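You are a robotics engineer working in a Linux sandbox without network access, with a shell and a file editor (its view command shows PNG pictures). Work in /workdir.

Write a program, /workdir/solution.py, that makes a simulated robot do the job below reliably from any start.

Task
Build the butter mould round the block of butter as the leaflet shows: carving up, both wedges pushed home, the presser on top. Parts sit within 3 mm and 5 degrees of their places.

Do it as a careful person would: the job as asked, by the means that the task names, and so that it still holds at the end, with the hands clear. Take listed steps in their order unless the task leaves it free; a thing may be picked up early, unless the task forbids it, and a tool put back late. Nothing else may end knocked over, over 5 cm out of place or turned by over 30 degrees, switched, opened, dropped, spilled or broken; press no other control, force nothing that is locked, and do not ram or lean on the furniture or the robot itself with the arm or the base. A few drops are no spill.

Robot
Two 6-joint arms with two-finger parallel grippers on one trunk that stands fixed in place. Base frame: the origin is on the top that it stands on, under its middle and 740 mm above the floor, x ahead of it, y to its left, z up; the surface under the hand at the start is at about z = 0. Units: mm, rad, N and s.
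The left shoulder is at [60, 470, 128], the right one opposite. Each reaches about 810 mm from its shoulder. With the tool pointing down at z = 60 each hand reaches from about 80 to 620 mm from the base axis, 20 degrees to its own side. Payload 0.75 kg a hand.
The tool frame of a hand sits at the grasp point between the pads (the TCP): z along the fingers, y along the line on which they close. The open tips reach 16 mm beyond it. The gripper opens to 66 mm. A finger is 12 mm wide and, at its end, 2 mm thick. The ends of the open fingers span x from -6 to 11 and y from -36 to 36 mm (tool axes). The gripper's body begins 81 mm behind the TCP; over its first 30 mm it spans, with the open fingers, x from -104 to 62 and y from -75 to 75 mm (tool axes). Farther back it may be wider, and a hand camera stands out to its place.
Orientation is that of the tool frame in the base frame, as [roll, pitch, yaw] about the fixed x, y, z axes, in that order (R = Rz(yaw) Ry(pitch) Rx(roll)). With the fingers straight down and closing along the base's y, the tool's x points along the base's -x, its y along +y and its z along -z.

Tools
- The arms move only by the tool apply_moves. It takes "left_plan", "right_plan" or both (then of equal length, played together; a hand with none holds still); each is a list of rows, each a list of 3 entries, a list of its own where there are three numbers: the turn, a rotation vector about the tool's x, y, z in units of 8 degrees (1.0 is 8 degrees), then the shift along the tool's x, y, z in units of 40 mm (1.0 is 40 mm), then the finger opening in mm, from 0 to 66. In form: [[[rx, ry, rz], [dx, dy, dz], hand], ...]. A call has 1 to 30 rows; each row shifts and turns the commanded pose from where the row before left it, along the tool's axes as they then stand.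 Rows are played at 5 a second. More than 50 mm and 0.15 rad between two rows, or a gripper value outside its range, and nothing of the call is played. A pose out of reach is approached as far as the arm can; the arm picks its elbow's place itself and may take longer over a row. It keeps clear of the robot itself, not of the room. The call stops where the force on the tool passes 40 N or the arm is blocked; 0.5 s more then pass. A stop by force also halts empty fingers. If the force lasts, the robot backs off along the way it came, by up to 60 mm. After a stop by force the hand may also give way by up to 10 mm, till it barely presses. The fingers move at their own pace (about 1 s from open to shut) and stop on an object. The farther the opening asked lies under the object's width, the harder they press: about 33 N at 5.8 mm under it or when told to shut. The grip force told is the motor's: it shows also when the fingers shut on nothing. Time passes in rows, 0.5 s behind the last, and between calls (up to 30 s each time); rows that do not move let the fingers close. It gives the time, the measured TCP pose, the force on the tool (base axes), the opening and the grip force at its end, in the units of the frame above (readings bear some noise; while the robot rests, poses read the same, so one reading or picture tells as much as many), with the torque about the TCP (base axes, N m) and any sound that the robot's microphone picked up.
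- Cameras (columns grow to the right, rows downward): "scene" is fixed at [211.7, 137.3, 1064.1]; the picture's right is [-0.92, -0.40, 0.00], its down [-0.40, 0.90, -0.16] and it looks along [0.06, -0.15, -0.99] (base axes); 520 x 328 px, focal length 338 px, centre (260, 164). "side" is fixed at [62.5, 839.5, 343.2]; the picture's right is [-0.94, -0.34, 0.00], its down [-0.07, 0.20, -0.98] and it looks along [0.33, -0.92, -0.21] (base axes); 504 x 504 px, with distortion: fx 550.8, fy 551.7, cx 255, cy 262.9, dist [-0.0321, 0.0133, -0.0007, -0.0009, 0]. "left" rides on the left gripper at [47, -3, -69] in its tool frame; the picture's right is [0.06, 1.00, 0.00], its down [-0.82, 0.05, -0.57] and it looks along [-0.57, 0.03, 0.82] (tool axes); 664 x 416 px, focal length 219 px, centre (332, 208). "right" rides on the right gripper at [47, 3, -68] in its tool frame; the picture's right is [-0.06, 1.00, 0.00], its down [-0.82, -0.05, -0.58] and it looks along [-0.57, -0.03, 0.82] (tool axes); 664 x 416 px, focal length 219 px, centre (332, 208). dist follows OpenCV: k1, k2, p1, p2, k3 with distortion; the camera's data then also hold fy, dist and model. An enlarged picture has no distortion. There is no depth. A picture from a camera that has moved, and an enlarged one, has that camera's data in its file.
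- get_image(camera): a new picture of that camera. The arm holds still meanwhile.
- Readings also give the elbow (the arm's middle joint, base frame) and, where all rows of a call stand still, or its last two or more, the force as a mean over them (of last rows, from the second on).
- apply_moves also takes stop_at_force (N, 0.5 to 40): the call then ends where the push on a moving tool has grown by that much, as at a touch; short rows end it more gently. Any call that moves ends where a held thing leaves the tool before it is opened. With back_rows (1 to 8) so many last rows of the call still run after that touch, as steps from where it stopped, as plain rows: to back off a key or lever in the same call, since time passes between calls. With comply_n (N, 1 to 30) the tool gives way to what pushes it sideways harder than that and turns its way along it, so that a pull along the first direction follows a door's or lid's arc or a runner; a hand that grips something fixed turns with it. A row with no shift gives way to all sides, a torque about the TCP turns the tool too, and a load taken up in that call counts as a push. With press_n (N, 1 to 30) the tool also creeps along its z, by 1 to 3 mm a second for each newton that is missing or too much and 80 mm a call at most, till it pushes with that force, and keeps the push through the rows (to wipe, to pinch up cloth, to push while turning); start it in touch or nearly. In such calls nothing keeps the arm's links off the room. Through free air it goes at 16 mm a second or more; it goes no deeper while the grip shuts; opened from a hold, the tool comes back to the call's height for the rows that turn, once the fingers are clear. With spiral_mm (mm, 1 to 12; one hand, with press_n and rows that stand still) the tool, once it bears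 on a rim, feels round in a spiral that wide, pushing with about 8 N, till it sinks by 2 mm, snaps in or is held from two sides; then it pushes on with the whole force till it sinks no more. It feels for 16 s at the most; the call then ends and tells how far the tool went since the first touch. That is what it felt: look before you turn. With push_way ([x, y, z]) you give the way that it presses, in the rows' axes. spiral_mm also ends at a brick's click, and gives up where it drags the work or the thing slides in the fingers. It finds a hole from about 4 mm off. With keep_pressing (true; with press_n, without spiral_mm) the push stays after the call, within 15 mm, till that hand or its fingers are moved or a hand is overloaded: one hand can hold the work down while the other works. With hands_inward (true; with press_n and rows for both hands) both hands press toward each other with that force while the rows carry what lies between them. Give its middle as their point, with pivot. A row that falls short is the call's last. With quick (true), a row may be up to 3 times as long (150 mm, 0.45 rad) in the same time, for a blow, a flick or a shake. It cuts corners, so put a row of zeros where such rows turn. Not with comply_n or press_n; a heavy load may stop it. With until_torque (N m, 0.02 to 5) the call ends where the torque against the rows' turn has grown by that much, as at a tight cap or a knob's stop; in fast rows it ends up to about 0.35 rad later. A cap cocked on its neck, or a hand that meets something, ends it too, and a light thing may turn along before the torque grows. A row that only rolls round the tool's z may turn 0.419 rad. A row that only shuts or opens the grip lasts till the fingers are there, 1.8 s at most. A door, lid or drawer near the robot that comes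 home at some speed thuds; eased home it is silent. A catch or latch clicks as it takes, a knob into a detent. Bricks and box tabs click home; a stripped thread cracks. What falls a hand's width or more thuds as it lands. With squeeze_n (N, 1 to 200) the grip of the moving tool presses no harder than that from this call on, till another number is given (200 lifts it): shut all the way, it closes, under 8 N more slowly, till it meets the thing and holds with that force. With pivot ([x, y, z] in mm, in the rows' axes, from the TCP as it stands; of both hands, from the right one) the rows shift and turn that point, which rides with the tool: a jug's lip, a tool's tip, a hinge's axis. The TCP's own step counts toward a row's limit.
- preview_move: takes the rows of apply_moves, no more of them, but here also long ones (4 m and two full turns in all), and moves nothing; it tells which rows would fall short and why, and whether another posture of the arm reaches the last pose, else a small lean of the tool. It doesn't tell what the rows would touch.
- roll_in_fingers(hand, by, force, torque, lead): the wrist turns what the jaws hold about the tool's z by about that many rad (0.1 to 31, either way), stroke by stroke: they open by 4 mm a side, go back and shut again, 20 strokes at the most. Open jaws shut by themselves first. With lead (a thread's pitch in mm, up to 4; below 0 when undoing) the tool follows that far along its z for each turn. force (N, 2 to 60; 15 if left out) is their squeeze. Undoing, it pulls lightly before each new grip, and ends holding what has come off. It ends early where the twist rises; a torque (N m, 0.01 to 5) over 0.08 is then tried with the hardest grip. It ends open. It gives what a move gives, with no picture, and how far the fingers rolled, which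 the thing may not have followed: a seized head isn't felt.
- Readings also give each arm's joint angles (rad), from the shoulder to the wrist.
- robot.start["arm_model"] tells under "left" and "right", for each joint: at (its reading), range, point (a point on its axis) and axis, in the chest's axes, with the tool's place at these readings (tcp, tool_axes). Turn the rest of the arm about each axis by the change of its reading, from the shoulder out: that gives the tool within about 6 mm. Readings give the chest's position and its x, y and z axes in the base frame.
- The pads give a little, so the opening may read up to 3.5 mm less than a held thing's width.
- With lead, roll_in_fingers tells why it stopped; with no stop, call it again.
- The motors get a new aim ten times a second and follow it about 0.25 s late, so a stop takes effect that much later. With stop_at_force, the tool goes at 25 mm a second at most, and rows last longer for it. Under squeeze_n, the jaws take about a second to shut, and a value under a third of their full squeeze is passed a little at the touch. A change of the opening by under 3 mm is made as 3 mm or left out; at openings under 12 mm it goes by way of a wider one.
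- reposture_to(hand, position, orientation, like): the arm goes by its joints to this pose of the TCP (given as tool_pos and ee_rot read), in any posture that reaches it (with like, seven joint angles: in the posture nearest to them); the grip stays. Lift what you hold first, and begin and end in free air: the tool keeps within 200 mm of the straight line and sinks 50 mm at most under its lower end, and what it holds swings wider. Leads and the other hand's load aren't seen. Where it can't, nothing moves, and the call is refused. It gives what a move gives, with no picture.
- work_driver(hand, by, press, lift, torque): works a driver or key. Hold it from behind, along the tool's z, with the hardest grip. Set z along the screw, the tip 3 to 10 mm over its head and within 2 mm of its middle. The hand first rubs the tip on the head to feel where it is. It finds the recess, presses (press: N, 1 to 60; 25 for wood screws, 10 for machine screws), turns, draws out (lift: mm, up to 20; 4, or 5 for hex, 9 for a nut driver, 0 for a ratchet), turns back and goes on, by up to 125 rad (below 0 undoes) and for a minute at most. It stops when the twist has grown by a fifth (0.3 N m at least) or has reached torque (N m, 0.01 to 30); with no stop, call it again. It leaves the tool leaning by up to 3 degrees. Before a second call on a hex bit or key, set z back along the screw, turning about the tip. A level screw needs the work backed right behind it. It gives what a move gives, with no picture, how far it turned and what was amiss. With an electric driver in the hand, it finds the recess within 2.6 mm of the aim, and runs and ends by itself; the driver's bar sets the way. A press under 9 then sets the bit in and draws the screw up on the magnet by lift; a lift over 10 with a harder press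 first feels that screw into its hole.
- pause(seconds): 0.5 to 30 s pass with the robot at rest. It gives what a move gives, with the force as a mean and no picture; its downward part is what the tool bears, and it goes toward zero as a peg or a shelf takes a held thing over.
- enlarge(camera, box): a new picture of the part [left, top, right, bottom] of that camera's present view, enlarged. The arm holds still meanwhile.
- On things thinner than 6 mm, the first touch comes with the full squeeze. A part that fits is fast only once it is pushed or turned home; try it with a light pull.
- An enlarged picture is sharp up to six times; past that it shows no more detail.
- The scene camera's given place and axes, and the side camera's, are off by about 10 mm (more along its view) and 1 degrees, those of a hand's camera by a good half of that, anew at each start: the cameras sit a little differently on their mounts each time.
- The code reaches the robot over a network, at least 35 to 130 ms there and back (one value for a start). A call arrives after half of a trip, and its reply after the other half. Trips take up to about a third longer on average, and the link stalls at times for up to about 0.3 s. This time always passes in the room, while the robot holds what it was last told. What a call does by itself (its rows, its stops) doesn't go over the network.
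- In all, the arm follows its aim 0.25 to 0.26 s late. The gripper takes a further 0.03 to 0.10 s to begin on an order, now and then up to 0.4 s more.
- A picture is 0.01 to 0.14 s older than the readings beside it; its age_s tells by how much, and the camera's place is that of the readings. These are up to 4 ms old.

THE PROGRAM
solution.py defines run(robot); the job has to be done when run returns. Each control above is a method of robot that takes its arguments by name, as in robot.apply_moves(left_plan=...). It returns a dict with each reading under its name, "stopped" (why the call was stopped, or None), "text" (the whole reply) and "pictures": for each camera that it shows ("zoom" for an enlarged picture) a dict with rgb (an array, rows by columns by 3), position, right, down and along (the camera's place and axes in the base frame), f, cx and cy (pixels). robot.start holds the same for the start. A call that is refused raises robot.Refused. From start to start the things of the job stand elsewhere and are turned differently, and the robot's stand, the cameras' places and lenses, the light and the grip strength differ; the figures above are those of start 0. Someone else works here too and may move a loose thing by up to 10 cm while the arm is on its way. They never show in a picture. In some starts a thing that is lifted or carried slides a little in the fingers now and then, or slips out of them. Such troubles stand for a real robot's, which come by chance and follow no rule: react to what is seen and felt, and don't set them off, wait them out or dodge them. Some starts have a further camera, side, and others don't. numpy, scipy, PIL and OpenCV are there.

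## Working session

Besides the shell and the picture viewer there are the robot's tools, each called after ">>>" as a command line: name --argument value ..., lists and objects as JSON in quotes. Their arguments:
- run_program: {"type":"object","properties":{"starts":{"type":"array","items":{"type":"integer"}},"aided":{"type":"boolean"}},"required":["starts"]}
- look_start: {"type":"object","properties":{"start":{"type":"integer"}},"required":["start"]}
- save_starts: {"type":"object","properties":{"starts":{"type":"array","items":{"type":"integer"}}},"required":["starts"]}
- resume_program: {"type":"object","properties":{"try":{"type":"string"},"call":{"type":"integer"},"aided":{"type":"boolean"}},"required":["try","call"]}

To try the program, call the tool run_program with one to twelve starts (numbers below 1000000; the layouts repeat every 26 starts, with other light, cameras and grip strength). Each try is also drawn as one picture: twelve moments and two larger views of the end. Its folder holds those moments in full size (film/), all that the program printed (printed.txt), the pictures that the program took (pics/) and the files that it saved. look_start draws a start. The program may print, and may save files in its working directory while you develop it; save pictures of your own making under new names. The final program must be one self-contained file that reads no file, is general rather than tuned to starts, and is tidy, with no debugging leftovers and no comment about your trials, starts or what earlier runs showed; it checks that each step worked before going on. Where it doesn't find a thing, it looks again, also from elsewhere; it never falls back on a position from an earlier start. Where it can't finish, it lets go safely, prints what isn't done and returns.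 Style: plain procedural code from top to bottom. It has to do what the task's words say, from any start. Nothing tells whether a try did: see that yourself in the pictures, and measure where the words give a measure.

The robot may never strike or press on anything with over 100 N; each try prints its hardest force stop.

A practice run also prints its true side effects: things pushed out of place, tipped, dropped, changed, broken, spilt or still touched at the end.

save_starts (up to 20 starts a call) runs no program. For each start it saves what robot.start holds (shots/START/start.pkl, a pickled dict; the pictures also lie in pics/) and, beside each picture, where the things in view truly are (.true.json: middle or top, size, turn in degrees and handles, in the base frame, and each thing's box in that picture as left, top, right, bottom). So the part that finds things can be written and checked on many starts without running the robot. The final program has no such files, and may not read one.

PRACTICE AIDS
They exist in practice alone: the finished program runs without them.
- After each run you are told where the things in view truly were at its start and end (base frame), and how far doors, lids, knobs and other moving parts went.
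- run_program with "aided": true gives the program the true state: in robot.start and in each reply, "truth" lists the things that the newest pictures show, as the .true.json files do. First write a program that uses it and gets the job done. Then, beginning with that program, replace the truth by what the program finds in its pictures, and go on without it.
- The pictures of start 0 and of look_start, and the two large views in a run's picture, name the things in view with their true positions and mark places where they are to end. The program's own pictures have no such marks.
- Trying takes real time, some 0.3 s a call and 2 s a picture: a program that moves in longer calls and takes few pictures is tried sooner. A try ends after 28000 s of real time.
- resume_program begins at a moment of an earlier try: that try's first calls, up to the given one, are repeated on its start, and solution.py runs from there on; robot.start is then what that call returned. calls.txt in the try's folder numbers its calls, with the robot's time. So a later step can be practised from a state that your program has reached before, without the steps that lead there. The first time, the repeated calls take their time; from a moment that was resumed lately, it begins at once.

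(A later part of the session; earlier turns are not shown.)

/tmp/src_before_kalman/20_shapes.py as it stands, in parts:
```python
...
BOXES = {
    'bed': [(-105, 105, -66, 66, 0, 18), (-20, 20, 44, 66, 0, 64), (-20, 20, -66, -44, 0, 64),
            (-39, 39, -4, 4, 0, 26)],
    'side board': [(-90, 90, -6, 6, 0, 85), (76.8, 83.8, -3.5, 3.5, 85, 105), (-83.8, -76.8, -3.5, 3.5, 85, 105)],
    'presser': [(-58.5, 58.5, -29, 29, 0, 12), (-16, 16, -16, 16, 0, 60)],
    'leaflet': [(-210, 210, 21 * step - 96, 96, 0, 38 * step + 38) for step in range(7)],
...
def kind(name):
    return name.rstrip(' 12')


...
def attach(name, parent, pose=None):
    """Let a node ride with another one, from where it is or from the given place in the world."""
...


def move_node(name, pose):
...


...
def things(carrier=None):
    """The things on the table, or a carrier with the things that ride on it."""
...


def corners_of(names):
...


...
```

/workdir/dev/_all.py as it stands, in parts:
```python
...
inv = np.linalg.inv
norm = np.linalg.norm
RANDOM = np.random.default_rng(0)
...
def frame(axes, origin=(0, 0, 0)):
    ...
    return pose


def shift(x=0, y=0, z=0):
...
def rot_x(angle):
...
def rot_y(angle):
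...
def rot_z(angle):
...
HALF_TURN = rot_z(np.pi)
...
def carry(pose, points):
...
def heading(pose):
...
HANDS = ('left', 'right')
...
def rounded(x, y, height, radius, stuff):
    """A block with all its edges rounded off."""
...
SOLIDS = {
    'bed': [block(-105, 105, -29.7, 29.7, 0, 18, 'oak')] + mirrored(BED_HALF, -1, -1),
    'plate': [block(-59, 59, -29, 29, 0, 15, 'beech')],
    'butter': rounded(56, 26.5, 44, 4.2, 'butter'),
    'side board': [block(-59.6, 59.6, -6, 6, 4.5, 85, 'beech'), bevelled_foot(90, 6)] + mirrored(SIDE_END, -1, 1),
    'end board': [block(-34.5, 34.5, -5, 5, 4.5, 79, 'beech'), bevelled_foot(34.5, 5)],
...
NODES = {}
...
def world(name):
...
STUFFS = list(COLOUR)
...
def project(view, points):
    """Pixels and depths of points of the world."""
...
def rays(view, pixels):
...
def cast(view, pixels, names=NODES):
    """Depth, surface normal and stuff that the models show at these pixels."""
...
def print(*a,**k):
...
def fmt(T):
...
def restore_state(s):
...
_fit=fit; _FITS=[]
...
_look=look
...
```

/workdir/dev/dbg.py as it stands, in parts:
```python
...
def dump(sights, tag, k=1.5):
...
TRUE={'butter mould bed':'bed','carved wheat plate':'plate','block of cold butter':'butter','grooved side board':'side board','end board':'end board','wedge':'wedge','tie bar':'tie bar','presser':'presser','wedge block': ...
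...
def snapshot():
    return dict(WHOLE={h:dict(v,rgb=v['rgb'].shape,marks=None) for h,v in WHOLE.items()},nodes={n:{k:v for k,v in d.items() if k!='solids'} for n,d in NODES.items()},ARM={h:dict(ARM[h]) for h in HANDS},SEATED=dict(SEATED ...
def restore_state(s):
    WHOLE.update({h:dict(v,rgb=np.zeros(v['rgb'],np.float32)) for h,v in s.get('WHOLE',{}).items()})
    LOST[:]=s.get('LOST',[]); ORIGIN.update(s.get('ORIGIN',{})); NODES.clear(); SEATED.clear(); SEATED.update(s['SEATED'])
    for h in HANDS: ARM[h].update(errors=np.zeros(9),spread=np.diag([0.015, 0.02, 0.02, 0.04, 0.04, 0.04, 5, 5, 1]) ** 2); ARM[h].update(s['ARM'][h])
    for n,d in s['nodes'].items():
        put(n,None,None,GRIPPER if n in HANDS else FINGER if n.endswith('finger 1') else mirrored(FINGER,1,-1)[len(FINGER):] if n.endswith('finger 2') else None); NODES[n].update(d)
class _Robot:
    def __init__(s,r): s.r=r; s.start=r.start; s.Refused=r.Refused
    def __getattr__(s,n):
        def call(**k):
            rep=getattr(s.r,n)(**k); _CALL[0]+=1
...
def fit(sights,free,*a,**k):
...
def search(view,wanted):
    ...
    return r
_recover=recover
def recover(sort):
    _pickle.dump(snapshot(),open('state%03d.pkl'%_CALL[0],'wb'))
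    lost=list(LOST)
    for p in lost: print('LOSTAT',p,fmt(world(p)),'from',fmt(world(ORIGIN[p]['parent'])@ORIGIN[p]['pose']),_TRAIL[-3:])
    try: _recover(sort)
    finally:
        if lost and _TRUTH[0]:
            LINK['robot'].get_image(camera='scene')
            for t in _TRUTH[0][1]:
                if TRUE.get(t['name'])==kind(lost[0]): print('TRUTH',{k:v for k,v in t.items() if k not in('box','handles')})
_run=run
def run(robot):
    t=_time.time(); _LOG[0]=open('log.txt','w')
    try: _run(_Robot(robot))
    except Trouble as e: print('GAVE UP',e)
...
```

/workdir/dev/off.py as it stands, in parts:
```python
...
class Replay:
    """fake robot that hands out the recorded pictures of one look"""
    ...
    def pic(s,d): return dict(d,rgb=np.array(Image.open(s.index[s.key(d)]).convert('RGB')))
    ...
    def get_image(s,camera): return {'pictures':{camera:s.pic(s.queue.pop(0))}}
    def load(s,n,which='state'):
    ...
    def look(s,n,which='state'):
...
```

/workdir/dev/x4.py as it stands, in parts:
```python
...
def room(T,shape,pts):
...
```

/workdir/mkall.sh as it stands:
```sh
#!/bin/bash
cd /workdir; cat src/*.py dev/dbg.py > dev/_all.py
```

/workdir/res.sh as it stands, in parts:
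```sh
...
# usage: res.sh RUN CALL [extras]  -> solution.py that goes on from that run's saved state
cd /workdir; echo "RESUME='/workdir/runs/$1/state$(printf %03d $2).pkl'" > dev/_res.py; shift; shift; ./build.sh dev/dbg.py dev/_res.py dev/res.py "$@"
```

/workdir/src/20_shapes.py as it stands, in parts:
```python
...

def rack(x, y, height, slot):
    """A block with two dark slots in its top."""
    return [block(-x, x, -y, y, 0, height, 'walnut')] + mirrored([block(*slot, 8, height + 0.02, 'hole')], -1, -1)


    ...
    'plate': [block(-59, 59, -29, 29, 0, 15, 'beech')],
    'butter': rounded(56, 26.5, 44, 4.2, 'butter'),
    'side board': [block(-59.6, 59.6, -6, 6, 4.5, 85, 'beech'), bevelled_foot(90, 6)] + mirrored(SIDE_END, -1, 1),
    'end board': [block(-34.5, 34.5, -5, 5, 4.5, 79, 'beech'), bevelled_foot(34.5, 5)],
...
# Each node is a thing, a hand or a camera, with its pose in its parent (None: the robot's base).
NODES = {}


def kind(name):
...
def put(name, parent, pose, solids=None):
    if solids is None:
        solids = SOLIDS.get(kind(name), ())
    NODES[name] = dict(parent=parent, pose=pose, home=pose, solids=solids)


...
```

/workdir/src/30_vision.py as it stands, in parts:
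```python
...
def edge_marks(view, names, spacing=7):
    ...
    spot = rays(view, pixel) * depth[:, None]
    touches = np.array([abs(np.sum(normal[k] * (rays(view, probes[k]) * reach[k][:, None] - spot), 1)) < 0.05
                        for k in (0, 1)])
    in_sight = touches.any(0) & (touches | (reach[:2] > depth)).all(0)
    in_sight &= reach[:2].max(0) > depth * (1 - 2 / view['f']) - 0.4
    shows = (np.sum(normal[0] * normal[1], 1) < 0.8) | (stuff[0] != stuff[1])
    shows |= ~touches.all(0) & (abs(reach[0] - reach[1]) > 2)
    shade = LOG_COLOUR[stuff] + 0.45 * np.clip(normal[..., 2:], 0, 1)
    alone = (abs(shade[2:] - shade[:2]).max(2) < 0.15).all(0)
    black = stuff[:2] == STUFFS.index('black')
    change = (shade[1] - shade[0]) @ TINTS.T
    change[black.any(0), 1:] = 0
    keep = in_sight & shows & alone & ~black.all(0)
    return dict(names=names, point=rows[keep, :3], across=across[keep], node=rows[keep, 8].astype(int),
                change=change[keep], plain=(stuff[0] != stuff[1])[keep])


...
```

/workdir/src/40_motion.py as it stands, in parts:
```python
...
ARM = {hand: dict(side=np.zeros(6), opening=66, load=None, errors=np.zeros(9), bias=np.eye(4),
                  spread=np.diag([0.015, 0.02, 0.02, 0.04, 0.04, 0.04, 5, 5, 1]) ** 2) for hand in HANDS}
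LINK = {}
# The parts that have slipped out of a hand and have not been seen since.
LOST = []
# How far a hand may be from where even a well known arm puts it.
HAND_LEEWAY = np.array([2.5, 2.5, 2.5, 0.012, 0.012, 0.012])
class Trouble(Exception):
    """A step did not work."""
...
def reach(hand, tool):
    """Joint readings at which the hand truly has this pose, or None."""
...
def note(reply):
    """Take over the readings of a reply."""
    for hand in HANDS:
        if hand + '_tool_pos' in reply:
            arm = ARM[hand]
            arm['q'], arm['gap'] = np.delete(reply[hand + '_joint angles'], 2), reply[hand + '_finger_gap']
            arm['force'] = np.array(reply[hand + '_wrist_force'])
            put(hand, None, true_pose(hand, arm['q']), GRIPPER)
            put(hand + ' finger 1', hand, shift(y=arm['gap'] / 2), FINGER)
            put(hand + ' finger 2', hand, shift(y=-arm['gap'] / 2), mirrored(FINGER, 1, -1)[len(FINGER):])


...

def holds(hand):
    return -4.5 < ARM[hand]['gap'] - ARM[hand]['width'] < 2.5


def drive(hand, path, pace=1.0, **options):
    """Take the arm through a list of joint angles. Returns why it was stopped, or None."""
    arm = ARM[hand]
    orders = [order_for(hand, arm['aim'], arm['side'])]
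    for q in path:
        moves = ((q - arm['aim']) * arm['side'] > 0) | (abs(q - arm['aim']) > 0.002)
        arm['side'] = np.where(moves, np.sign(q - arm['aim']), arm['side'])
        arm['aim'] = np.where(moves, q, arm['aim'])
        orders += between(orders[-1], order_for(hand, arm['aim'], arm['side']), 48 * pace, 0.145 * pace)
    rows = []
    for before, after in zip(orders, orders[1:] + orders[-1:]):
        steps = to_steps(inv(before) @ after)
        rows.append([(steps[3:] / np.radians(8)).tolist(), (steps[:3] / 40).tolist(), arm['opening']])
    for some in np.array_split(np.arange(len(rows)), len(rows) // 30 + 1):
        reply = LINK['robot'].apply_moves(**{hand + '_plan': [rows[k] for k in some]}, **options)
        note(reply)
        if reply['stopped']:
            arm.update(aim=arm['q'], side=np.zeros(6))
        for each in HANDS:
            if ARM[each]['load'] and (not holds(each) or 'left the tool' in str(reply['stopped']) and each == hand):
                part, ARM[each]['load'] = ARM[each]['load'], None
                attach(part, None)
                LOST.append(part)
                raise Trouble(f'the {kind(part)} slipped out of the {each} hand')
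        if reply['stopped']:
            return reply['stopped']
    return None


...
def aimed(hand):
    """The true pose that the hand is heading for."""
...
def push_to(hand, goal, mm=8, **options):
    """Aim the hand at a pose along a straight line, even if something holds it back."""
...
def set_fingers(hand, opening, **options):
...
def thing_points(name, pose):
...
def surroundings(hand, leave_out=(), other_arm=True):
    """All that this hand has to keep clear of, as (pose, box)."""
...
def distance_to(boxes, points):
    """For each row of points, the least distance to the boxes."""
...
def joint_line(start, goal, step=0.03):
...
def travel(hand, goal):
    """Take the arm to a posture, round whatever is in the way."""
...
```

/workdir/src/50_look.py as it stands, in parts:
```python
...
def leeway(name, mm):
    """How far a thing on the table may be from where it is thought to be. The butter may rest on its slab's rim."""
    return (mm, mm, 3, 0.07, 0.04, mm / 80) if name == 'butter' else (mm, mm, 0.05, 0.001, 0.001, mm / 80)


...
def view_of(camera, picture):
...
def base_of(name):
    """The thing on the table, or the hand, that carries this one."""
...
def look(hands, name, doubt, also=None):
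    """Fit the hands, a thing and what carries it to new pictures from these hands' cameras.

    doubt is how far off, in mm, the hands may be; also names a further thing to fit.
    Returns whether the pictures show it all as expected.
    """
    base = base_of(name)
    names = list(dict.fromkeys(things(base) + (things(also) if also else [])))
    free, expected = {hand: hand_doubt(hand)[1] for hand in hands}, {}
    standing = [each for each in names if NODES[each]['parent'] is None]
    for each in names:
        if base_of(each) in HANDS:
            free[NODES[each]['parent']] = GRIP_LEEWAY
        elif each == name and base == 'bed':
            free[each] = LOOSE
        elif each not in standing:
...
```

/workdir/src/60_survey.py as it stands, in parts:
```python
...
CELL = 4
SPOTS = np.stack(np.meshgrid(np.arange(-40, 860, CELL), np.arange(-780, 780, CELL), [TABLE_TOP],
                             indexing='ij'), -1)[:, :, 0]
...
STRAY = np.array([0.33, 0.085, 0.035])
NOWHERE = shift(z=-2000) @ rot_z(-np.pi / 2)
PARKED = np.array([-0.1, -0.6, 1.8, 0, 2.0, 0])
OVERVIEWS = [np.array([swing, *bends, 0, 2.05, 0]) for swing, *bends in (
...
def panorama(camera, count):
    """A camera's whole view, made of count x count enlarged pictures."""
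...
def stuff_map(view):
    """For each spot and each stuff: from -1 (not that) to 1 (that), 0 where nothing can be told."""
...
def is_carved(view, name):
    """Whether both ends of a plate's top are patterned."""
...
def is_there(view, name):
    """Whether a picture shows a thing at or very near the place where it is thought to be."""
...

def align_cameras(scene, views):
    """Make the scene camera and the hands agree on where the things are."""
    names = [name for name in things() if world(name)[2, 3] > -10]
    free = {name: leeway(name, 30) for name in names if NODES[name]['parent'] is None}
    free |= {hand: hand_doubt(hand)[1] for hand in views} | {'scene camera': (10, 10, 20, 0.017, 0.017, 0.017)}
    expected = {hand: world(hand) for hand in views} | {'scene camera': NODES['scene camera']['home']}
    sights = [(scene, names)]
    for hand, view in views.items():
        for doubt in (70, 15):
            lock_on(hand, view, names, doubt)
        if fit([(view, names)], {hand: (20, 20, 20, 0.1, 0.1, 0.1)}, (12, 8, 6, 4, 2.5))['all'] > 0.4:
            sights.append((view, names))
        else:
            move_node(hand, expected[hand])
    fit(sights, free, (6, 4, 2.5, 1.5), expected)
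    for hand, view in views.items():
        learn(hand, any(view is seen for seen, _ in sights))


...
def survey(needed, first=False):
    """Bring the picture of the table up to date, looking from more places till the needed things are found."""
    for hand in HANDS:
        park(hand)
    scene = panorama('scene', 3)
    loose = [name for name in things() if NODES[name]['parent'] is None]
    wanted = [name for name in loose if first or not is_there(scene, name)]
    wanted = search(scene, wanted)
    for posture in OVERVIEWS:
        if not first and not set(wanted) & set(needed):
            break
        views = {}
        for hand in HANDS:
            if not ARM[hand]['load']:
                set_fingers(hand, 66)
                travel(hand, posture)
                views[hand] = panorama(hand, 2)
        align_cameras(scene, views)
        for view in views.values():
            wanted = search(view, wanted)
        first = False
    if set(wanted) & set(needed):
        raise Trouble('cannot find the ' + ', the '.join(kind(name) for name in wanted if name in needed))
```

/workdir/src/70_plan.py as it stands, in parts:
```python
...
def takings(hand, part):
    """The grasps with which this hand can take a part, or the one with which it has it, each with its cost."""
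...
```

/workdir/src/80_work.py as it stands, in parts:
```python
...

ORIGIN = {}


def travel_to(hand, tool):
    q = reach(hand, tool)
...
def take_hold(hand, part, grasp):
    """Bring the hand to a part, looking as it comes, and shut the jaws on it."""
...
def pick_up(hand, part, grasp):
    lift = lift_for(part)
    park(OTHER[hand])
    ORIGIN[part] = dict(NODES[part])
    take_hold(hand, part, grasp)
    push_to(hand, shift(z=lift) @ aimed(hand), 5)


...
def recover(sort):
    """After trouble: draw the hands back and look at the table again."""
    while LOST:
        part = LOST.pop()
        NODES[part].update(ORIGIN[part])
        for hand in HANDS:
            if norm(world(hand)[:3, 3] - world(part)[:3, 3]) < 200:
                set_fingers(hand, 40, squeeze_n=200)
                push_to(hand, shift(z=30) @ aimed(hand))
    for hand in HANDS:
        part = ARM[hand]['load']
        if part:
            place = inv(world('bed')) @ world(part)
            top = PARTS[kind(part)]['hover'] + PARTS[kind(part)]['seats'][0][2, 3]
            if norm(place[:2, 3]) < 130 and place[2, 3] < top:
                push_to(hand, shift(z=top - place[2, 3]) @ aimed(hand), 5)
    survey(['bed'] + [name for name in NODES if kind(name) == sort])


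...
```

View /workdir/m.png

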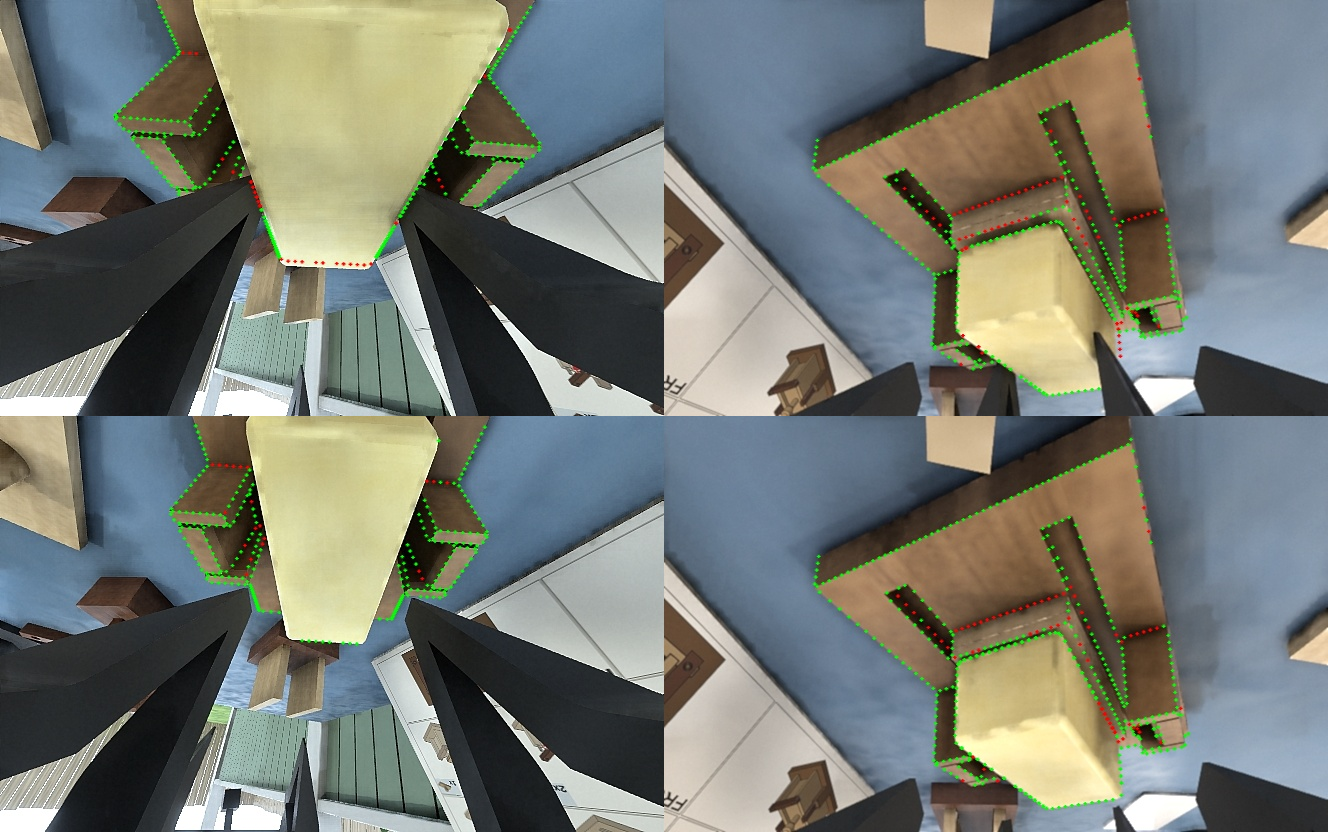

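```bash
cd /workdir && cat > dev/b2.py <<'E'
exec(open('/workdir/dev/off.py').read())
import io,contextlib
for s in (52,55,57,58,60,63,64):
    R=Replay(f'023_start{s}'); ns=[r['n'] for r in R.rec if r['args'][1]=='butter' and r['args'][3]]
    ns=[n for n in ns if n<17] if s==55 else ns
    out=[]
    for n in ns[-2:]:
        a=R.load(n); _FITS.clear(); _look(*a); out.append('%.2f '%_FITS[-1][0]['butter']+fmt(inv(shift(z=33))@inv(world('bed'))@world('butter')@(HALF_TURN if (inv(world('bed'))@world('butter'))[0,0]<0 else np.eye(4))))
    print(s,*out)
E
cd /tmp; python3 /workdir/dev/b2.py; cd /workdir; python3 - <<'E'
f='src/30_vision.py'; s=open(f).read()
s=s.replace("alone = (abs(shade[2:] - shade[:2]).max(2) < 0.15).all(0)","alone = (abs(shade[2:] - shade[:2]).max(2) < np.maximum(0.6 * abs(shade[1] - shade[0]).max(1), 0.15)).all(0)")
open(f,'w').write(s)
E
./mkall.sh; cd /tmp; echo; python3 /workdir/dev/b2.py
```

```text
52 0.82 [0.0 1.0 1.6|-0.3 0.2 -0.0] 0.86 [2.3 1.5 0.2|-0.2 -0.1 -0.1]
55 0.66 [-0.2 0.2 0.5|-0.0 1.1 0.6] 0.90 [-3.2 -0.7 0.2|0.1 -0.1 0.1]
57 0.84 [0.5 -0.6 0.4|0.1 -0.3 0.1] 0.88 [1.0 -0.2 0.1|0.1 -0.2 -0.5]
58 0.75 [1.3 1.4 1.0|0.1 0.0 0.1] 0.86 [1.5 1.0 -0.1|-0.2 0.0 -0.1]
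60 0.78 [2.9 -0.4 1.3|-0.3 -0.0 0.1] 0.91 [1.2 -0.2 0.1|0.0 -0.1 -0.5]
63 0.72 [-0.4 -0.4 -0.6|-2.5 -0.2 0.0] 0.96 [1.6 2.1 0.2|0.0 -0.0 0.1]
64 0.85 [-1.0 -0.5 0.9|0.1 -0.1 -0.1] 0.85 [-1.3 1.0 -0.0|-0.1 0.1 0.3]

52 0.80 [0.3 1.2 1.1|-0.3 -0.6 -0.4] 0.92 [2.3 1.6 0.1|-0.1 -0.2 -0.2]
55 0.68 [-0.9 -0.4 0.9|-0.9 -1.1 0.0] 0.95 [-3.1 -0.6 0.0|0.1 0.1 0.3]
57 0.66 [1.2 -0.1 1.2|0.8 -0.0 -0.1] 0.95 [0.9 -0.3 -0.0|-0.0 -0.1 -0.7]
58 0.73 [1.2 0.4 1.1|0.7 -0.0 0.0] 0.91 [1.5 0.9 -0.1|-0.2 -0.0 -0.2]
60 0.82 [2.9 -0.4 1.3|-0.3 -0.0 0.1] 0.94 [1.2 -0.1 0.1|0.1 -0.0 -0.5]
63 0.81 [-0.8 -0.6 -1.3|-2.5 -0.5 0.1] 0.97 [1.2 1.9 -0.1|-0.2 0.1 0.1]
64 0.74 [-1.1 2.0 -0.1|1.1 -0.7 -0.3] 0.91 [-1.2 1.0 -0.1|0.0 0.1 0.3]
```

```bash
cd /tmp && cat > /workdir/dev/x2.py <<'E'
exec(open('/workdir/dev/off.py').read())
R=Replay('023_start55'); R.look(15); R.look(16)
cv2.imwrite('/workdir/m.png',np.vstack([cv2.imread(f'd{n:03d}.jpg') for n in (15,16)]))
E
python3 /workdir/dev/x2.py
```

```text
  look015 c0  0.62 v0.86,0.78 / 0.68 v0.85,0.82 go
  look016 c0  0.95 v0.97,0.92 go
```

View /workdir/m.png

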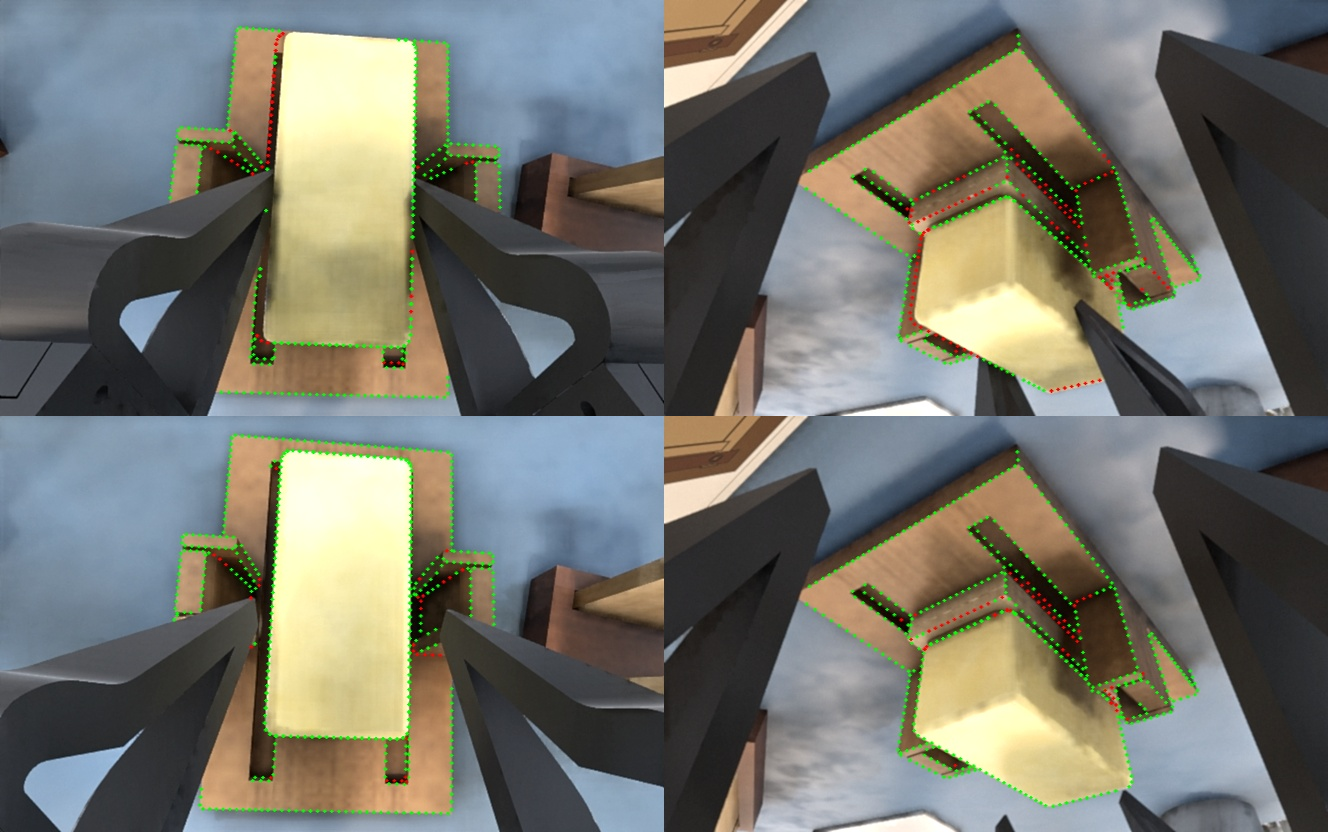

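```bash
cd /tmp && cat > /workdir/dev/b3.py <<'E'
exec(open('/workdir/dev/off.py').read())
for s in [(52,55,57,58,60),(63,64,54,79,61)][int(sys.argv[1])]:
    R=Replay(f'023_start{s}'); rs=[r for r in R.rec if r['args'][1]=='butter' and r['args'][3]]
    for r in (rs[1],):
        views=[view_of(h,R.pic(p)) for h,p in zip(r['args'][0],r['pics'])]
        def sc(p):
            SOLIDS['butter']=rounded(p[0],p[1],p[2],4.2,'butter'); restore_state(r['after']); h=base_of('butter')
            NODES['butter']['pose']=NODES['butter']['pose']@shift(z=22-p[2]/2)
            return _fit([(v,['butter']) for v in views],{h+' grip':(2,2,2,.03,.03,.03)},(6,4,2.5,1.5,1))['butter']
        p=np.array([56,26.5,44.]); best=sc(p); b0=best
        for step in (1,0.5,0.25):
            for it in range(2):
              for k in (1,0,2):
                for d in (-1,1):
                    q=p.copy(); q[k]+=d*step*(2 if k==2 else 1); v=sc(q)
                    if v>best+0.003: best,p=v,q; break
        print(s,r['n'],'gap',ARM[base_of('butter')]['gap'],'%.2f -> %.2f'%(b0,best),2*p[0],2*p[1],p[2],flush=True)
E
python3 /workdir/dev/b3.py 0 & python3 /workdir/dev/b3.py 1; wait
```

```text
52 11 gap 50.4 0.72 -> 0.96 111.5 51.0 44.0
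63 12 gap 51.1 0.74 -> 0.92 112.0 51.0 44.0
55 12 gap 50.0 0.69 -> 0.94 112.0 50.5 43.5
64 13 gap 50.6 0.56 -> 0.93 112.0 50.5 44.0
57 17 gap 50.7 0.71 -> 0.75 112.0 54.0 44.0
54 17 gap 51.0 0.70 -> 0.95 113.0 51.0 43.5
58 11 gap 50.9 0.73 -> 0.93 112.0 51.0 44.0
79 15 gap 50.8 0.86 -> 0.88 115.0 53.0 44.0
60 12 gap 50.4 0.81 -> 0.84 113.0 52.0 44.5
61 11 gap 50.5 0.87 -> 0.96 112.0 50.5 44.5
```

```bash
cd /workdir && cat > solution.py <<'E'
import numpy as np
from scipy.spatial.transform import Rotation
def run(robot):
    r=robot.start
    R=Rotation.from_euler('xyz',r['left_ee_rot']).as_matrix()
    up=(R.T@[0,0,1])
    for i in range(8):
        r=robot.apply_moves(left_plan=[[[0,0,0],(up*2/40).tolist(),0]]*6)
        print(r['t'],r['left_tool_pos'],r['left_finger_gap'],r['left_grip_force'],r['stopped'])
        if r['stopped']: break
E
```

```text
(no output)
```

>>> resume_program --try "023_start54" --call 103

```text
start 54: the program ran to its end; ended at 153 s after 1 calls; force stops 0; side effects: none; picture: runs/024_start54/film.png
truly, at the start (base frame, mm): butter mould bed middle [316.0, -48.0, 32.0], turned -88.0 degrees; carved wheat plate middle [126.0, 22.0, 8.0], turned -72.0 degrees; block of cold butter middle [249.0, 391.0, 28.0], turned 46.0 degrees; grooved side board middle [380.0, 233.0, 61.0], turned -93.0 degrees; grooved side board middle [432.0, 231.0, 61.0], turned -93.0 degrees; end board middle [325.0, -252.0, 48.0], turned -9.0 degrees; end board middle [377.0, -260.0, 48.0], turned -9.0 degrees; wedge middle [363.0, -420.0, 57.0], turned -106.0 degrees; tie bar middle [456.0, -358.0, 8.0], turned -28.0 degrees; wedge middle [346.0, -480.0, 57.0], turned -106.0 degrees; tie bar middle [182.0, -379.0, 8.0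], turned -178.0 degrees; presser middle [171.0, -216.0, 30.0], turned -95.0 degrees; short drying block middle [351.0, -256.0, 12.0], turned -99.0 degrees; long drying block middle [406.0, 232.0, 12.0], turned -93.0 degrees; leaflet middle [579.0, -34.0, 133.0], turned -92.0 degrees; wedge block middle [354.0, -450.0, 18.0], turned -106.0 degrees
truly, at the end (base frame, mm): butter mould bed middle [316.0, -51.0, 32.0], turned -88.0 degrees; carved wheat plate middle [317.0, -52.0, 26.0], turned 92.0 degrees; block of cold butter middle [242.0, 392.0, 28.0], turned 46.0 degrees; grooved side board middle [380.0, 233.0, 61.0], turned -93.0 degrees; grooved side board middle [432.0, 231.0, 61.0], turned -93.0 degrees; end board middle [325.0, -252.0, 48.0], turned -9.0 degrees; end board middle [377.0, -260.0, 48.0], turned -9.0 degrees; wedge middle [363.0, -420.0, 57.0], turned -106.0 degrees; tie bar middle [456.0, -358.0, 8.0], turned -28.0 degrees; wedge middle [346.0, -480.0, 57.0], turned -106.0 degrees; tie bar middle [182.0, -379.0, 8.0], turned -178.0 degrees; presser middle [171.0, -216.0, 30.0], turned -95.0 degrees; butter slab middle [268.0, 354.0, 3.0], turned -82.0 degrees; long drying block middle [406.0, 232.0, 12.0], turned -93.0 degrees; wedge block middle [354.0, -450.0, 18.0], turned -106.0 degrees; short drying block middle [351.0, -256.0, 12.0], turned -99.0 degrees
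153.2 [246.6, 389.2, 88.4] 34.2 0.1 stopped in row 6 (left hand): the held thing left the tool; the commanded pose is now the measured one
```

```bash
cd /workdir
cp -r src /tmp/src_023; python3 - <<'E'
def sub(f,a,b,n=1):
    s=open(f).read(); assert s.count(a)>=1,(f,a); open(f,'w').write(s.replace(a,b) if n==0 else s.replace(a,b,n))
m='src/40_motion.py'; l='src/50_look.py'; v='src/60_survey.py'; p='src/70_plan.py'; w='src/80_work.py'; d='dev/dbg.py'
sub(m,"# The parts that have slipped out of a hand and have not been seen since.\nLOST = []\n",
 "# The parts that may lie any way up, and those of them that have to be looked for.\nFALLEN, LOST = set(), set()\n")
sub(m,"                LOST.append(part)\n","                LOST.add(part)\n")
sub(l,'''    return (mm, mm, 3, 0.07, 0.04, mm / 80) if name == 'butter' else (mm, mm, 0.05, 0.001, 0.001, mm / 80)
''','''    if name in FALLEN:
        return np.array([1, 1, 1, 0.015, 0.015, 0.015]) * max(mm, 2)
    return (mm, mm, 3, 0.07, 0.04, mm / 80) if name == 'butter' else (mm, mm, 0.05, 0.001, 0.001, mm / 80)
''')
sub(l,'''    base = base_of(name)
    names =''','''    base, holder = base_of(name), base_of('butter')
    NODES['butter']['solids'] = butter(ARM[holder]['gap'] if holder in HANDS else 53)
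    names =''')
sub('src/20_shapes.py',"    'butter': rounded(56, 26.5, 44, 4.2, 'butter'),\n","    'butter': butter(53),\n")
sub('src/20_shapes.py','''def rack(x''','''def butter(width):
    """The butter, which is narrower while it is gripped."""
    return rounded(56, width / 2, 44, 4.2, 'butter')


def rack(x''')
sub(v,'''def align_cameras(''','''def facets(name):
    """Points over the boxes of a thing, each with its face's normal times the area that it stands for."""
    rows, spacing = [], np.ptp(thing_points(name, np.eye(4)), axis=0).max() / 9
    for box, axis, side in itertools.product(BOXES[kind(name)], range(3), (0, 1)):
        low, size = np.array(box[::2]), np.ptp(np.reshape(box, (3, 2)), axis=1)
        shares = [[side] if k == axis else (np.arange(count) + 0.5) / count
                  for k, count in enumerate(np.ceil(size / spacing).astype(int))]
        points = low + size * np.stack(np.meshgrid(*shares), -1).reshape(-1, 3)
        area = np.eye(3)[axis] * (2 * side - 1) * size.prod() / size[axis] / len(points)
        rows.append(np.c_[points, np.tile(area, (len(points), 1))])
    return np.hsplit(np.concatenate(rows), 2)


def evidence(view, part):
    """For each spot: how much better a part's colour suits it than what is known there, and how high that is."""
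    odds, eye = stuff_map(view), world(view['camera'])[:3, 3]
    pixels = project(view, SPOTS.reshape(-1, 3))[0]
    depth, _, stuff = cast(view, pixels)
    known = np.take_along_axis(odds, stuff.reshape(*odds.shape[:2], 1), -1)[..., 0]
    gain = odds[..., STUFFS.index(NODES[part]['solids'][0]['stuff'])] - known
    return eye, np.dstack([gain, (eye[2] + depth * rays(view, pixels)[:, 2]).reshape(gain.shape)]).astype(np.float32)


def fallen_poses(part, views):
    """Poses, any way up, in which a part would account for the colours that the known things do not."""
    (points, areas), maps = facets(part), [evidence(view, part) for view in views]
    middle, corners = points.mean(0), carry(inv(world(part)), corners_of([part]))

    def rate(turns, places):
        """Lift the poses out of the table and tell how well each one suits the pictures."""
        axes = turns.as_matrix().transpose(0, 2, 1)
        lowest = ((corners - middle) @ axes)[..., 2].min(1) + places[:, 2]
        places[:, 2] -= np.minimum(lowest, 0)
        spots, faces, total = (points - middle) @ axes + places[:, None], areas @ axes, 0
        for eye, known in maps:
            shadow = eye + (spots - eye) * eye[2] / np.maximum(eye[2] - spots[..., 2:], 50)
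            gain, height = cv2.split(cv2.remap(known, ((shadow - SPOTS[0, 0])[..., 1::-1] / CELL).astype(np.float32),
                                               None, cv2.INTER_LINEAR))
            way = (eye - places) / norm(eye - places, axis=1, keepdims=True)
            total += np.sum(gain * (spots[..., 2] > height - 4) * np.maximum(faces @ way[..., None], 0)[..., 0], 1)
        return total / norm(areas, axis=1).sum() - 0.002 * places[:, 2]

    heat = sum(np.maximum(cv2.blur(known[..., 0], (5, 5)), 0) for _, known in maps).ravel() ** 3 + 1e-9
    heat = heat * np.exp(-(norm(SPOTS - LOST[part][:3, 3], axis=2).ravel() / 300) ** 2)
    count = 6000
    places = SPOTS.reshape(-1, 3)[RANDOM.choice(len(heat), count, p=heat / heat.sum())]
    places = places + RANDOM.normal(0, 15, (count, 3))
    turns = Rotation.from_euler('xyz', np.c_[RANDOM.integers(4, size=(count, 2)) * np.pi / 2,
                                             RANDOM.uniform(0, 2 * np.pi, count)])
    best = np.argsort(-rate(turns, places))[:150]
    for size in np.geomspace(1, 0.08, 24):
        turns, places = turns[np.repeat(best, 16)], places[np.repeat(best, 16)]
        steps = RANDOM.normal(0, size, (len(places), 6)) * (RANDOM.random((len(places), 6)) < 0.5)
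        steps[::16] = 0
        turns, places = Rotation.from_rotvec(0.45 * steps[:, 3:]) * turns, places + 18 * steps[:, :3]
        rating = rate(turns, places)
        best = rating.reshape(-1, 16).argmax(1) + np.arange(0, len(places), 16)
    poses, outlines = [], []
    for k in best[np.argsort(-rating[best])]:
        pose = frame(turns[k].as_matrix(), places[k]) @ shift(*-middle)
        outline = carry(pose, corners[:8])
        if all(norm(outline[:, None] - other, axis=2).min(1).max() > 12 for other in outlines):
            poses, outlines = poses + [pose], outlines + [outline]
    return poses[:6]


def turned_over(part, pose):
    """A pose and the three others in which the part takes up the same room."""
    middle = shift(z=BOXES[kind(part)][0][5] / 2)
    return [pose @ middle @ turn @ inv(middle) for turn in (np.eye(4), HALF_TURN, rot_x(np.pi), rot_y(np.pi))]


def locate(part, views):
    """Look for a part that may lie any way up. Returns whether the pictures show it."""
    FALLEN.add(part)
    sights, fits = [(view, [part]) for view in views], []

    def try_pose(pose, spreads):
        move_node(part, pose)
        share = fit(sights, {part: leeway(part, 8)}, spreads)[part]
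        return share + 0.02 * world(part)[2, 2] - 0.03 * max(-3 - corners_of([part])[:, 2].min(), 0), world(part)

    for pose in fallen_poses(part, views) + [NODES[part]['origin']]:
        fits.append(try_pose(pose, (8, 6, 4, 2.5, 1.5)))
    pose = max(fits, key=lambda pair: pair[0])[1]
    share, pose = max((try_pose(each, (4, 2.5, 1.5)) for each in turned_over(part, pose)), key=lambda pair: pair[0])
    move_node(part, pose if share > 0.55 else NOWHERE)
    if part == 'plate' and share > 0.55:
        facing = [carry(inv(pose), world(view['camera'])[:3, 3]) for view in views]
        view, eye = max(zip(views, facing), key=lambda pair: abs(pair[1][2]) / norm(pair[1]))
        near, far = turned_over(part, pose)[::2] if eye[2] > 0 else turned_over(part, pose)[2::-2]
        move_node(part, near)
        move_node(part, near if is_carved(view, part) else far)
    return share > 0.55


def align_cameras(''')
s=open(v).read(); i=s.index("    loose = [name for name in things() if NODES[name]['parent'] is None]")
s=s[:i]+'''    loose = [name for name in things() if NODES[name]['parent'] is None and name not in LOST]
    wanted = [name for name in loose if first or not is_there(scene, name)]
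    for part in FALLEN.intersection(wanted):
        lose(part)
    wanted = search(scene, [name for name in wanted if name not in LOST])
    for posture in OVERVIEWS:
        if not first and not LOST and not set(wanted) & set(needed):
            break
        views = {}
        for hand in HANDS:
            if not ARM[hand]['load']:
                set_fingers(hand, 66)
                travel(hand, posture)
                views[hand] = panorama(hand, 2)
        align_cameras(scene, views)
        for view in views.values():
            wanted = search(view, wanted)
        for part in list(LOST):
            if locate(part, [scene, *views.values()]):
                del LOST[part]
        first = False
    missing = [kind(name) for name in needed if name in wanted or name in LOST]
    if missing:
        raise Trouble('cannot find the ' + ', the '.join(missing))
'''
open(v,'w').write(s)
sub(m,"# The parts that may lie any way up, and those of them that have to be looked for.\nFALLEN, LOST = set(), set()\n",
 "# The parts that may lie any way up; and those that have to be looked for, with the pose last known.\nFALLEN, LOST = set(), {}\n")
sub(m,'''                attach(part, None)
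                LOST.add(part)
''','''                lose(part)
''')
sub(m,'''def holds(hand):''','''def lose(part):
    LOST[part] = world(part)
    attach(part, None, NOWHERE)


def holds(hand):''')
sub(v,"NOWHERE = shift(z=-2000) @ rot_z(-np.pi / 2)\n","")
sub('src/20_shapes.py',"NODES = {}\n","NODES = {}\nNOWHERE = shift(z=-2000) @ rot_z(-np.pi / 2)\n")
sub('src/20_shapes.py',"home=pose, solids=solids)","home=pose, origin=NOWHERE, solids=solids)")
sub(w,"ORIGIN = {}\n\n\n","")
sub(w,"    ORIGIN[part] = dict(NODES[part])\n    take_hold(hand, part, grasp)\n","    NODES[part]['origin'] = world(part)\n    take_hold(hand, part, grasp)\n")
s=open(w).read(); i=s.index("    while LOST:"); j=s.index("    for hand in HANDS:\n        part = ARM[hand]['load']")
s=s[:i]+'''    for hand in HANDS:
        if not ARM[hand]['load'] and ARM[hand]['opening'] == 0:
            set_fingers(hand, min(66, ARM[hand]['width'] + 14), squeeze_n=200)
            push_to(hand, shift(z=40) @ aimed(hand))
'''+s[j:]
open(w,'w').write(s)
s=open(d).read(); i=s.index("_recover=recover"); j=s.index("_run=run")
s=s[:i]+'''_recover=recover
def recover(sort):
    _pickle.dump(snapshot(),open('state%03d.pkl'%_CALL[0],'wb'))
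    for p in LOST: print('LOSTAT',p,fmt(LOST[p]),'from',fmt(NODES[p]['origin']))
    _recover(sort)
_locate=locate
def locate(part,views):
    snap=snapshot(); t=_time.time(); r=_locate(part,views); truth=None
    T=world(part); c=corners_of([part]); 
    if _LOG[0]:
        truth=[t for t in LINK['robot'].get_image(camera='scene').get('truth',[]) if TRUE.get(t['name'])==kind(part)] or [t for t in (_TRUTH[0] or (0,[]))[1] if TRUE.get(t['name'])==kind(part)]
        _pickle.dump((snap,part,[dict(v,rgb=v['rgb'].astype(np.uint8),marks=None) for v in views],truth),open('locate%03d.pkl'%_CALL[0],'wb'))
    print('LOCATE c%d'%_CALL[0],part,r,carry(T,np.array([0,0,max(b[5] for b in BOXES[kind(part)])/2])),'yaw %.0f tilt %.0f z %.0f..%.0f'%(np.degrees(heading(T)),np.degrees(np.arccos(T[2,2])),c[:,2].min(),c[:,2].max()),'%.0fs'%(_time.time()-t),*['TRUTH %s %s %s %s'%(t['centre'],t['yaw'],t['tilt'],t['foot_top_z']) for t in truth or []])
    return r
'''+s[j:]
s=s.replace("LOST=list(LOST),ORIGIN={p:{k:v for k,v in n.items() if k!='solids'} for p,n in ORIGIN.items()},","LOST=dict(LOST),FALLEN=set(FALLEN),")
s=s.replace("LOST[:]=s.get('LOST',[]); ORIGIN.update(s.get('ORIGIN',{})); ","LOST.clear(); FALLEN.clear(); FALLEN.update(s.get('FALLEN',())); ")
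s=s.replace("; NODES[n].update(d)\n","; NODES[n].update(d)\n    if isinstance(s.get('LOST'),dict): LOST.update(s['LOST'])\n    else:\n        for p in s.get('LOST',[]): o=s['ORIGIN'][p]; NODES[p]['origin']=world(o['parent'])@o['pose']; lose(p)\n")
open(d,'w').write(s)
E
cat > dev/exp7.py <<'E'
def build():
    rng=np.random.default_rng(int(abs(world('bed')[0,3]*7)))
    for part in ['side board 1','end board 1','wedge 1','plate','butter','tie bar 1','presser','side board 2','end board 2','wedge 2']:
        try:
            opts=[(g['cost'],h,g) for h in HANDS for g in takings(h,part)[:1]]
            if not opts: continue
            _,hand,g=min(opts,key=lambda o:o[0])
            pick_up(hand,part,g)
            if rng.random()<0.75:
                for k in range(30):
                    f=rng.uniform(0.1,0.9); goal=shift(*((world('bed')-world(part))[:2,3]*f+rng.normal(0,15,2)),rng.uniform(20,110))@world(hand)
                    q=reach(hand,goal)
                    if q is not None and distance_to(surroundings(hand,[part]),thing_points(part,goal@inv(world(hand))@world(part))[None])[0]>15: travel(hand,q); break
            ARM[hand]['load']=None
            q=reach(hand,shift(*rng.normal(0,30,2),10)@aimed(hand)); path=joint_line(ARM[hand]['aim'],q if q is not None else ARM[hand]['aim'],0.02)
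            ARM[hand]['opening']=min(66,g['width']+10); drive(hand,path,squeeze_n=200); lose(part)
            raise Trouble('dropped '+part)
        except Trouble as e:
            print('NOTE',e)
            try: recover('bed')
            except Trouble as e: print('NOTE',e)
            for p in list(LOST): del LOST[p]; NODES.pop(p) if p!='butter' else None
OVERVIEWS=OVERVIEWS[:2]
E
./build.sh dev/dbg.py dev/exp7.py
```

```text
1936 solution.py
```

>>> run_program --starts '[52,58,61]' --aided true

```text
start 52: the program ran to its end; ended at 619 s after 464 calls; force stops 0; side effects: none; picture: runs/025_start52/film.png
truly, at the start (base frame, mm): butter mould bed middle [389.0, -16.0, 32.0], turned -59.0 degrees; carved wheat plate middle [198.0, 61.0, 8.0], turned -96.0 degrees; block of cold butter middle [175.0, 280.0, 28.0], turned -65.0 degrees; grooved side board middle [407.0, 301.0, 61.0], turned -89.0 degrees; grooved side board middle [459.0, 302.0, 61.0], turned -89.0 degrees; end board middle [432.0, -210.0, 48.0], turned -4.0 degrees; end board middle [484.0, -214.0, 48.0], turned -4.0 degrees; wedge middle [285.0, -218.0, 57.0], turned -55.0 degrees; tie bar middle [201.0, -389.0, 8.0], turned 84.0 degrees; wedge middle [321.0, -269.0, 57.0], turned -55.0 degrees; tie bar middle [123.0, -236.0, 8.0], turned 18.0 degrees; presser middle [225.0, -98.0, 30.0], turned 84.0 degrees; wedge block middle [303.0, -243.0, 18.0], turned -55.0 degrees; short drying block middle [458.0, -212.0, 12.0], turned -94.0 degrees; long drying block middle [433.0, 302.0, 12.0], turned -89.0 degrees; butter slab middle [208.0, 283.0, 3.0], turned -91.0 degrees
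truly, at the end (base frame, mm): butter mould bed middle [390.0, -16.0, 32.0], turned -59.0 degrees; carved wheat plate middle [292.0, 21.0, 26.0], turned -110.0 degrees; block of cold butter middle [173.0, 282.0, 28.0], turned -64.0 degrees; grooved side board middle [405.0, 302.0, 61.0], turned -89.0 degrees; grooved side board middle [464.0, 304.0, 61.0], turned -89.0 degrees; end board middle [436.0, -211.0, 47.0], turned -5.0 degrees; end board middle [381.0, -32.0, 50.0], turned 31.0 degrees; wedge middle [315.0, -90.0, 6.0], turned 27.0 degrees; tie bar middle [283.0, -415.0, 8.0], turned 84.0 degrees; wedge middle [345.0, -99.0, 12.0], turned 31.0 degrees; tie bar middle [123.0, -236.0, 8.0], turned 18.0 degrees; presser middle [397.0, -159.0, 30.0], turned 67.0 degrees; wedge block middle [299.0, -246.0, 18.0], turned -55.0 degrees; butter slab middle [208.0, 283.0, 3.0], turned -91.0 degrees; long drying block middle [431.0, 302.0, 12.0], turned -89.0 degrees; short drying block middle [457.0, -213.0, 12.0], turned -95.0 degrees
real 528 s, cpu 155 s seated 0 looks 28

start 58: the program ran to its end; ended at 548 s after 413 calls; force stops 0; side effects: none; picture: runs/025_start58/film.png
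truly, at the start (base frame, mm): butter mould bed middle [169.0, -33.0, 32.0], turned -99.0 degrees; carved wheat plate middle [247.0, 159.0, 8.0], turned -91.0 degrees; block of cold butter middle [238.0, 418.0, 26.0], turned -165.0 degrees; grooved side board middle [443.0, 289.0, 61.0], turned -85.0 degrees; grooved side board middle [494.0, 293.0, 61.0], turned -85.0 degrees; end board middle [354.0, -181.0, 48.0], turned 22.0 degrees; end board middle [402.0, -161.0, 48.0], turned 22.0 degrees; wedge middle [365.0, -327.0, 57.0], turned -102.0 degrees; tie bar middle [429.0, -491.0, 8.0], turned 48.0 degrees; wedge middle [352.0, -387.0, 57.0], turned -102.0 degrees; tie bar middle [324.0, -502.0, 8.0], turned 39.0 degrees; presser middle [229.0, -271.0, 30.0], turned 66.0 degrees; short drying block middle [378.0, -171.0, 12.0], turned -68.0 degrees; wedge block middle [358.0, -357.0, 18.0], turned -102.0 degrees; leaflet middle [651.0, -36.0, 133.0], turned -89.0 degrees; long drying block middle [469.0, 291.0, 12.0], turned -85.0 degrees
truly, at the end (base frame, mm): butter mould bed middle [169.0, -33.0, 32.0], turned -100.0 degrees; carved wheat plate middle [247.0, 159.0, 8.0], turned -91.0 degrees; block of cold butter middle [190.0, 154.0, 32.0], turned -170.0 degrees; grooved side board middle [304.0, 167.0, 16.0], turned -89.0 degrees; grooved side board middle [481.0, 268.0, 77.0], turned -84.0 degrees; end board middle [352.0, -183.0, 48.0], turned 23.0 degrees; end board middle [308.0, 26.0, 5.0], turned -155.0 degrees; wedge middle [267.0, -148.0, 12.0], turned 74.0 degrees; tie bar middle [243.0, -125.0, 25.0], turned 7.0 degrees; wedge middle [350.0, -388.0, 57.0], turned -102.0 degrees; tie bar middle [324.0, -502.0, 8.0], turned 39.0 degrees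; presser middle [142.0, -61.0, 52.0], turned 80.0 degrees; wedge block middle [356.0, -358.0, 18.0], turned -102.0 degrees; butter slab middle [312.0, 377.0, 3.0], turned -93.0 degrees; short drying block middle [376.0, -172.0, 12.0], turned -68.0 degrees; long drying block middle [465.0, 291.0, 12.0], turned -85.0 degrees
c127   SOUND 127 thud
c215   SOUND 215 thud
real 467 s, cpu 131 s seated 0 looks 27

start 61: the program ran to its end; ended at 595 s after 462 calls; force stops 0; side effects: none; picture: runs/025_start61/film.png
truly, at the start (base frame, mm): butter mould bed middle [387.0, -50.0, 32.0], turned -1.0 degrees; carved wheat plate middle [150.0, 98.0, 8.0], turned -144.0 degrees; block of cold butter middle [208.0, 402.0, 26.0], turned 101.0 degrees; grooved side board middle [415.0, 191.0, 61.0], turned -98.0 degrees; grooved side board middle [466.0, 184.0, 61.0], turned -98.0 degrees; end board middle [497.0, -188.0, 48.0], turned -26.0 degrees; end board middle [544.0, -210.0, 48.0], turned -26.0 degrees; wedge middle [436.0, -326.0, 57.0], turned -91.0 degrees; tie bar middle [102.0, -298.0, 8.0], turned 88.0 degrees; wedge middle [435.0, -388.0, 57.0], turned -91.0 degrees; tie bar middle [258.0, -204.0, 8.0], turned 154.0 degrees; presser middle [348.0, -205.0, 30.0], turned -78.0 degrees; wedge block middle [436.0, -357.0, 18.0], turned -91.0 degrees; long drying block middle [440.0, 188.0, 12.0], turned -98.0 degrees; leaflet middle [616.0, 107.0, 133.0], turned -91.0 degrees; short drying block middle [521.0, -199.0, 12.0], turned -116.0 degrees
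truly, at the end (base frame, mm): butter mould bed middle [388.0, -50.0, 32.0], turned -1.0 degrees; carved wheat plate middle [246.0, 50.0, 8.0], turned -162.0 degrees; block of cold butter middle [310.0, 157.0, 22.0], turned 100.0 degrees; grooved side board middle [329.0, 85.0, 46.0], turned -102.0 degrees; grooved side board middle [476.0, 145.0, 32.0], turned -92.0 degrees; end board middle [494.0, -188.0, 48.0], turned -26.0 degrees; end board middle [537.0, -210.0, 47.0], turned -27.0 degrees; wedge middle [398.0, -130.0, 49.0], turned -92.0 degrees; tie bar middle [225.0, -176.0, 8.0], turned 113.0 degrees; wedge middle [422.0, -366.0, 48.0], turned 9.0 degrees; tie bar middle [263.0, -207.0, 8.0], turned 150.0 degrees; presser middle [363.0, -198.0, 30.0], turned -80.0 degrees; butter slab middle [167.0, 309.0, 3.0], turned -96.0 degrees; wedge block middle [434.0, -358.0, 18.0], turned -91.0 degrees; long drying block middle [439.0, 188.0, 12.0], turned -98.0 degrees
c129   SOUND 129 thud
c436   SOUND 436 thud
real 506 s, cpu 140 s seated 0 looks 30
```

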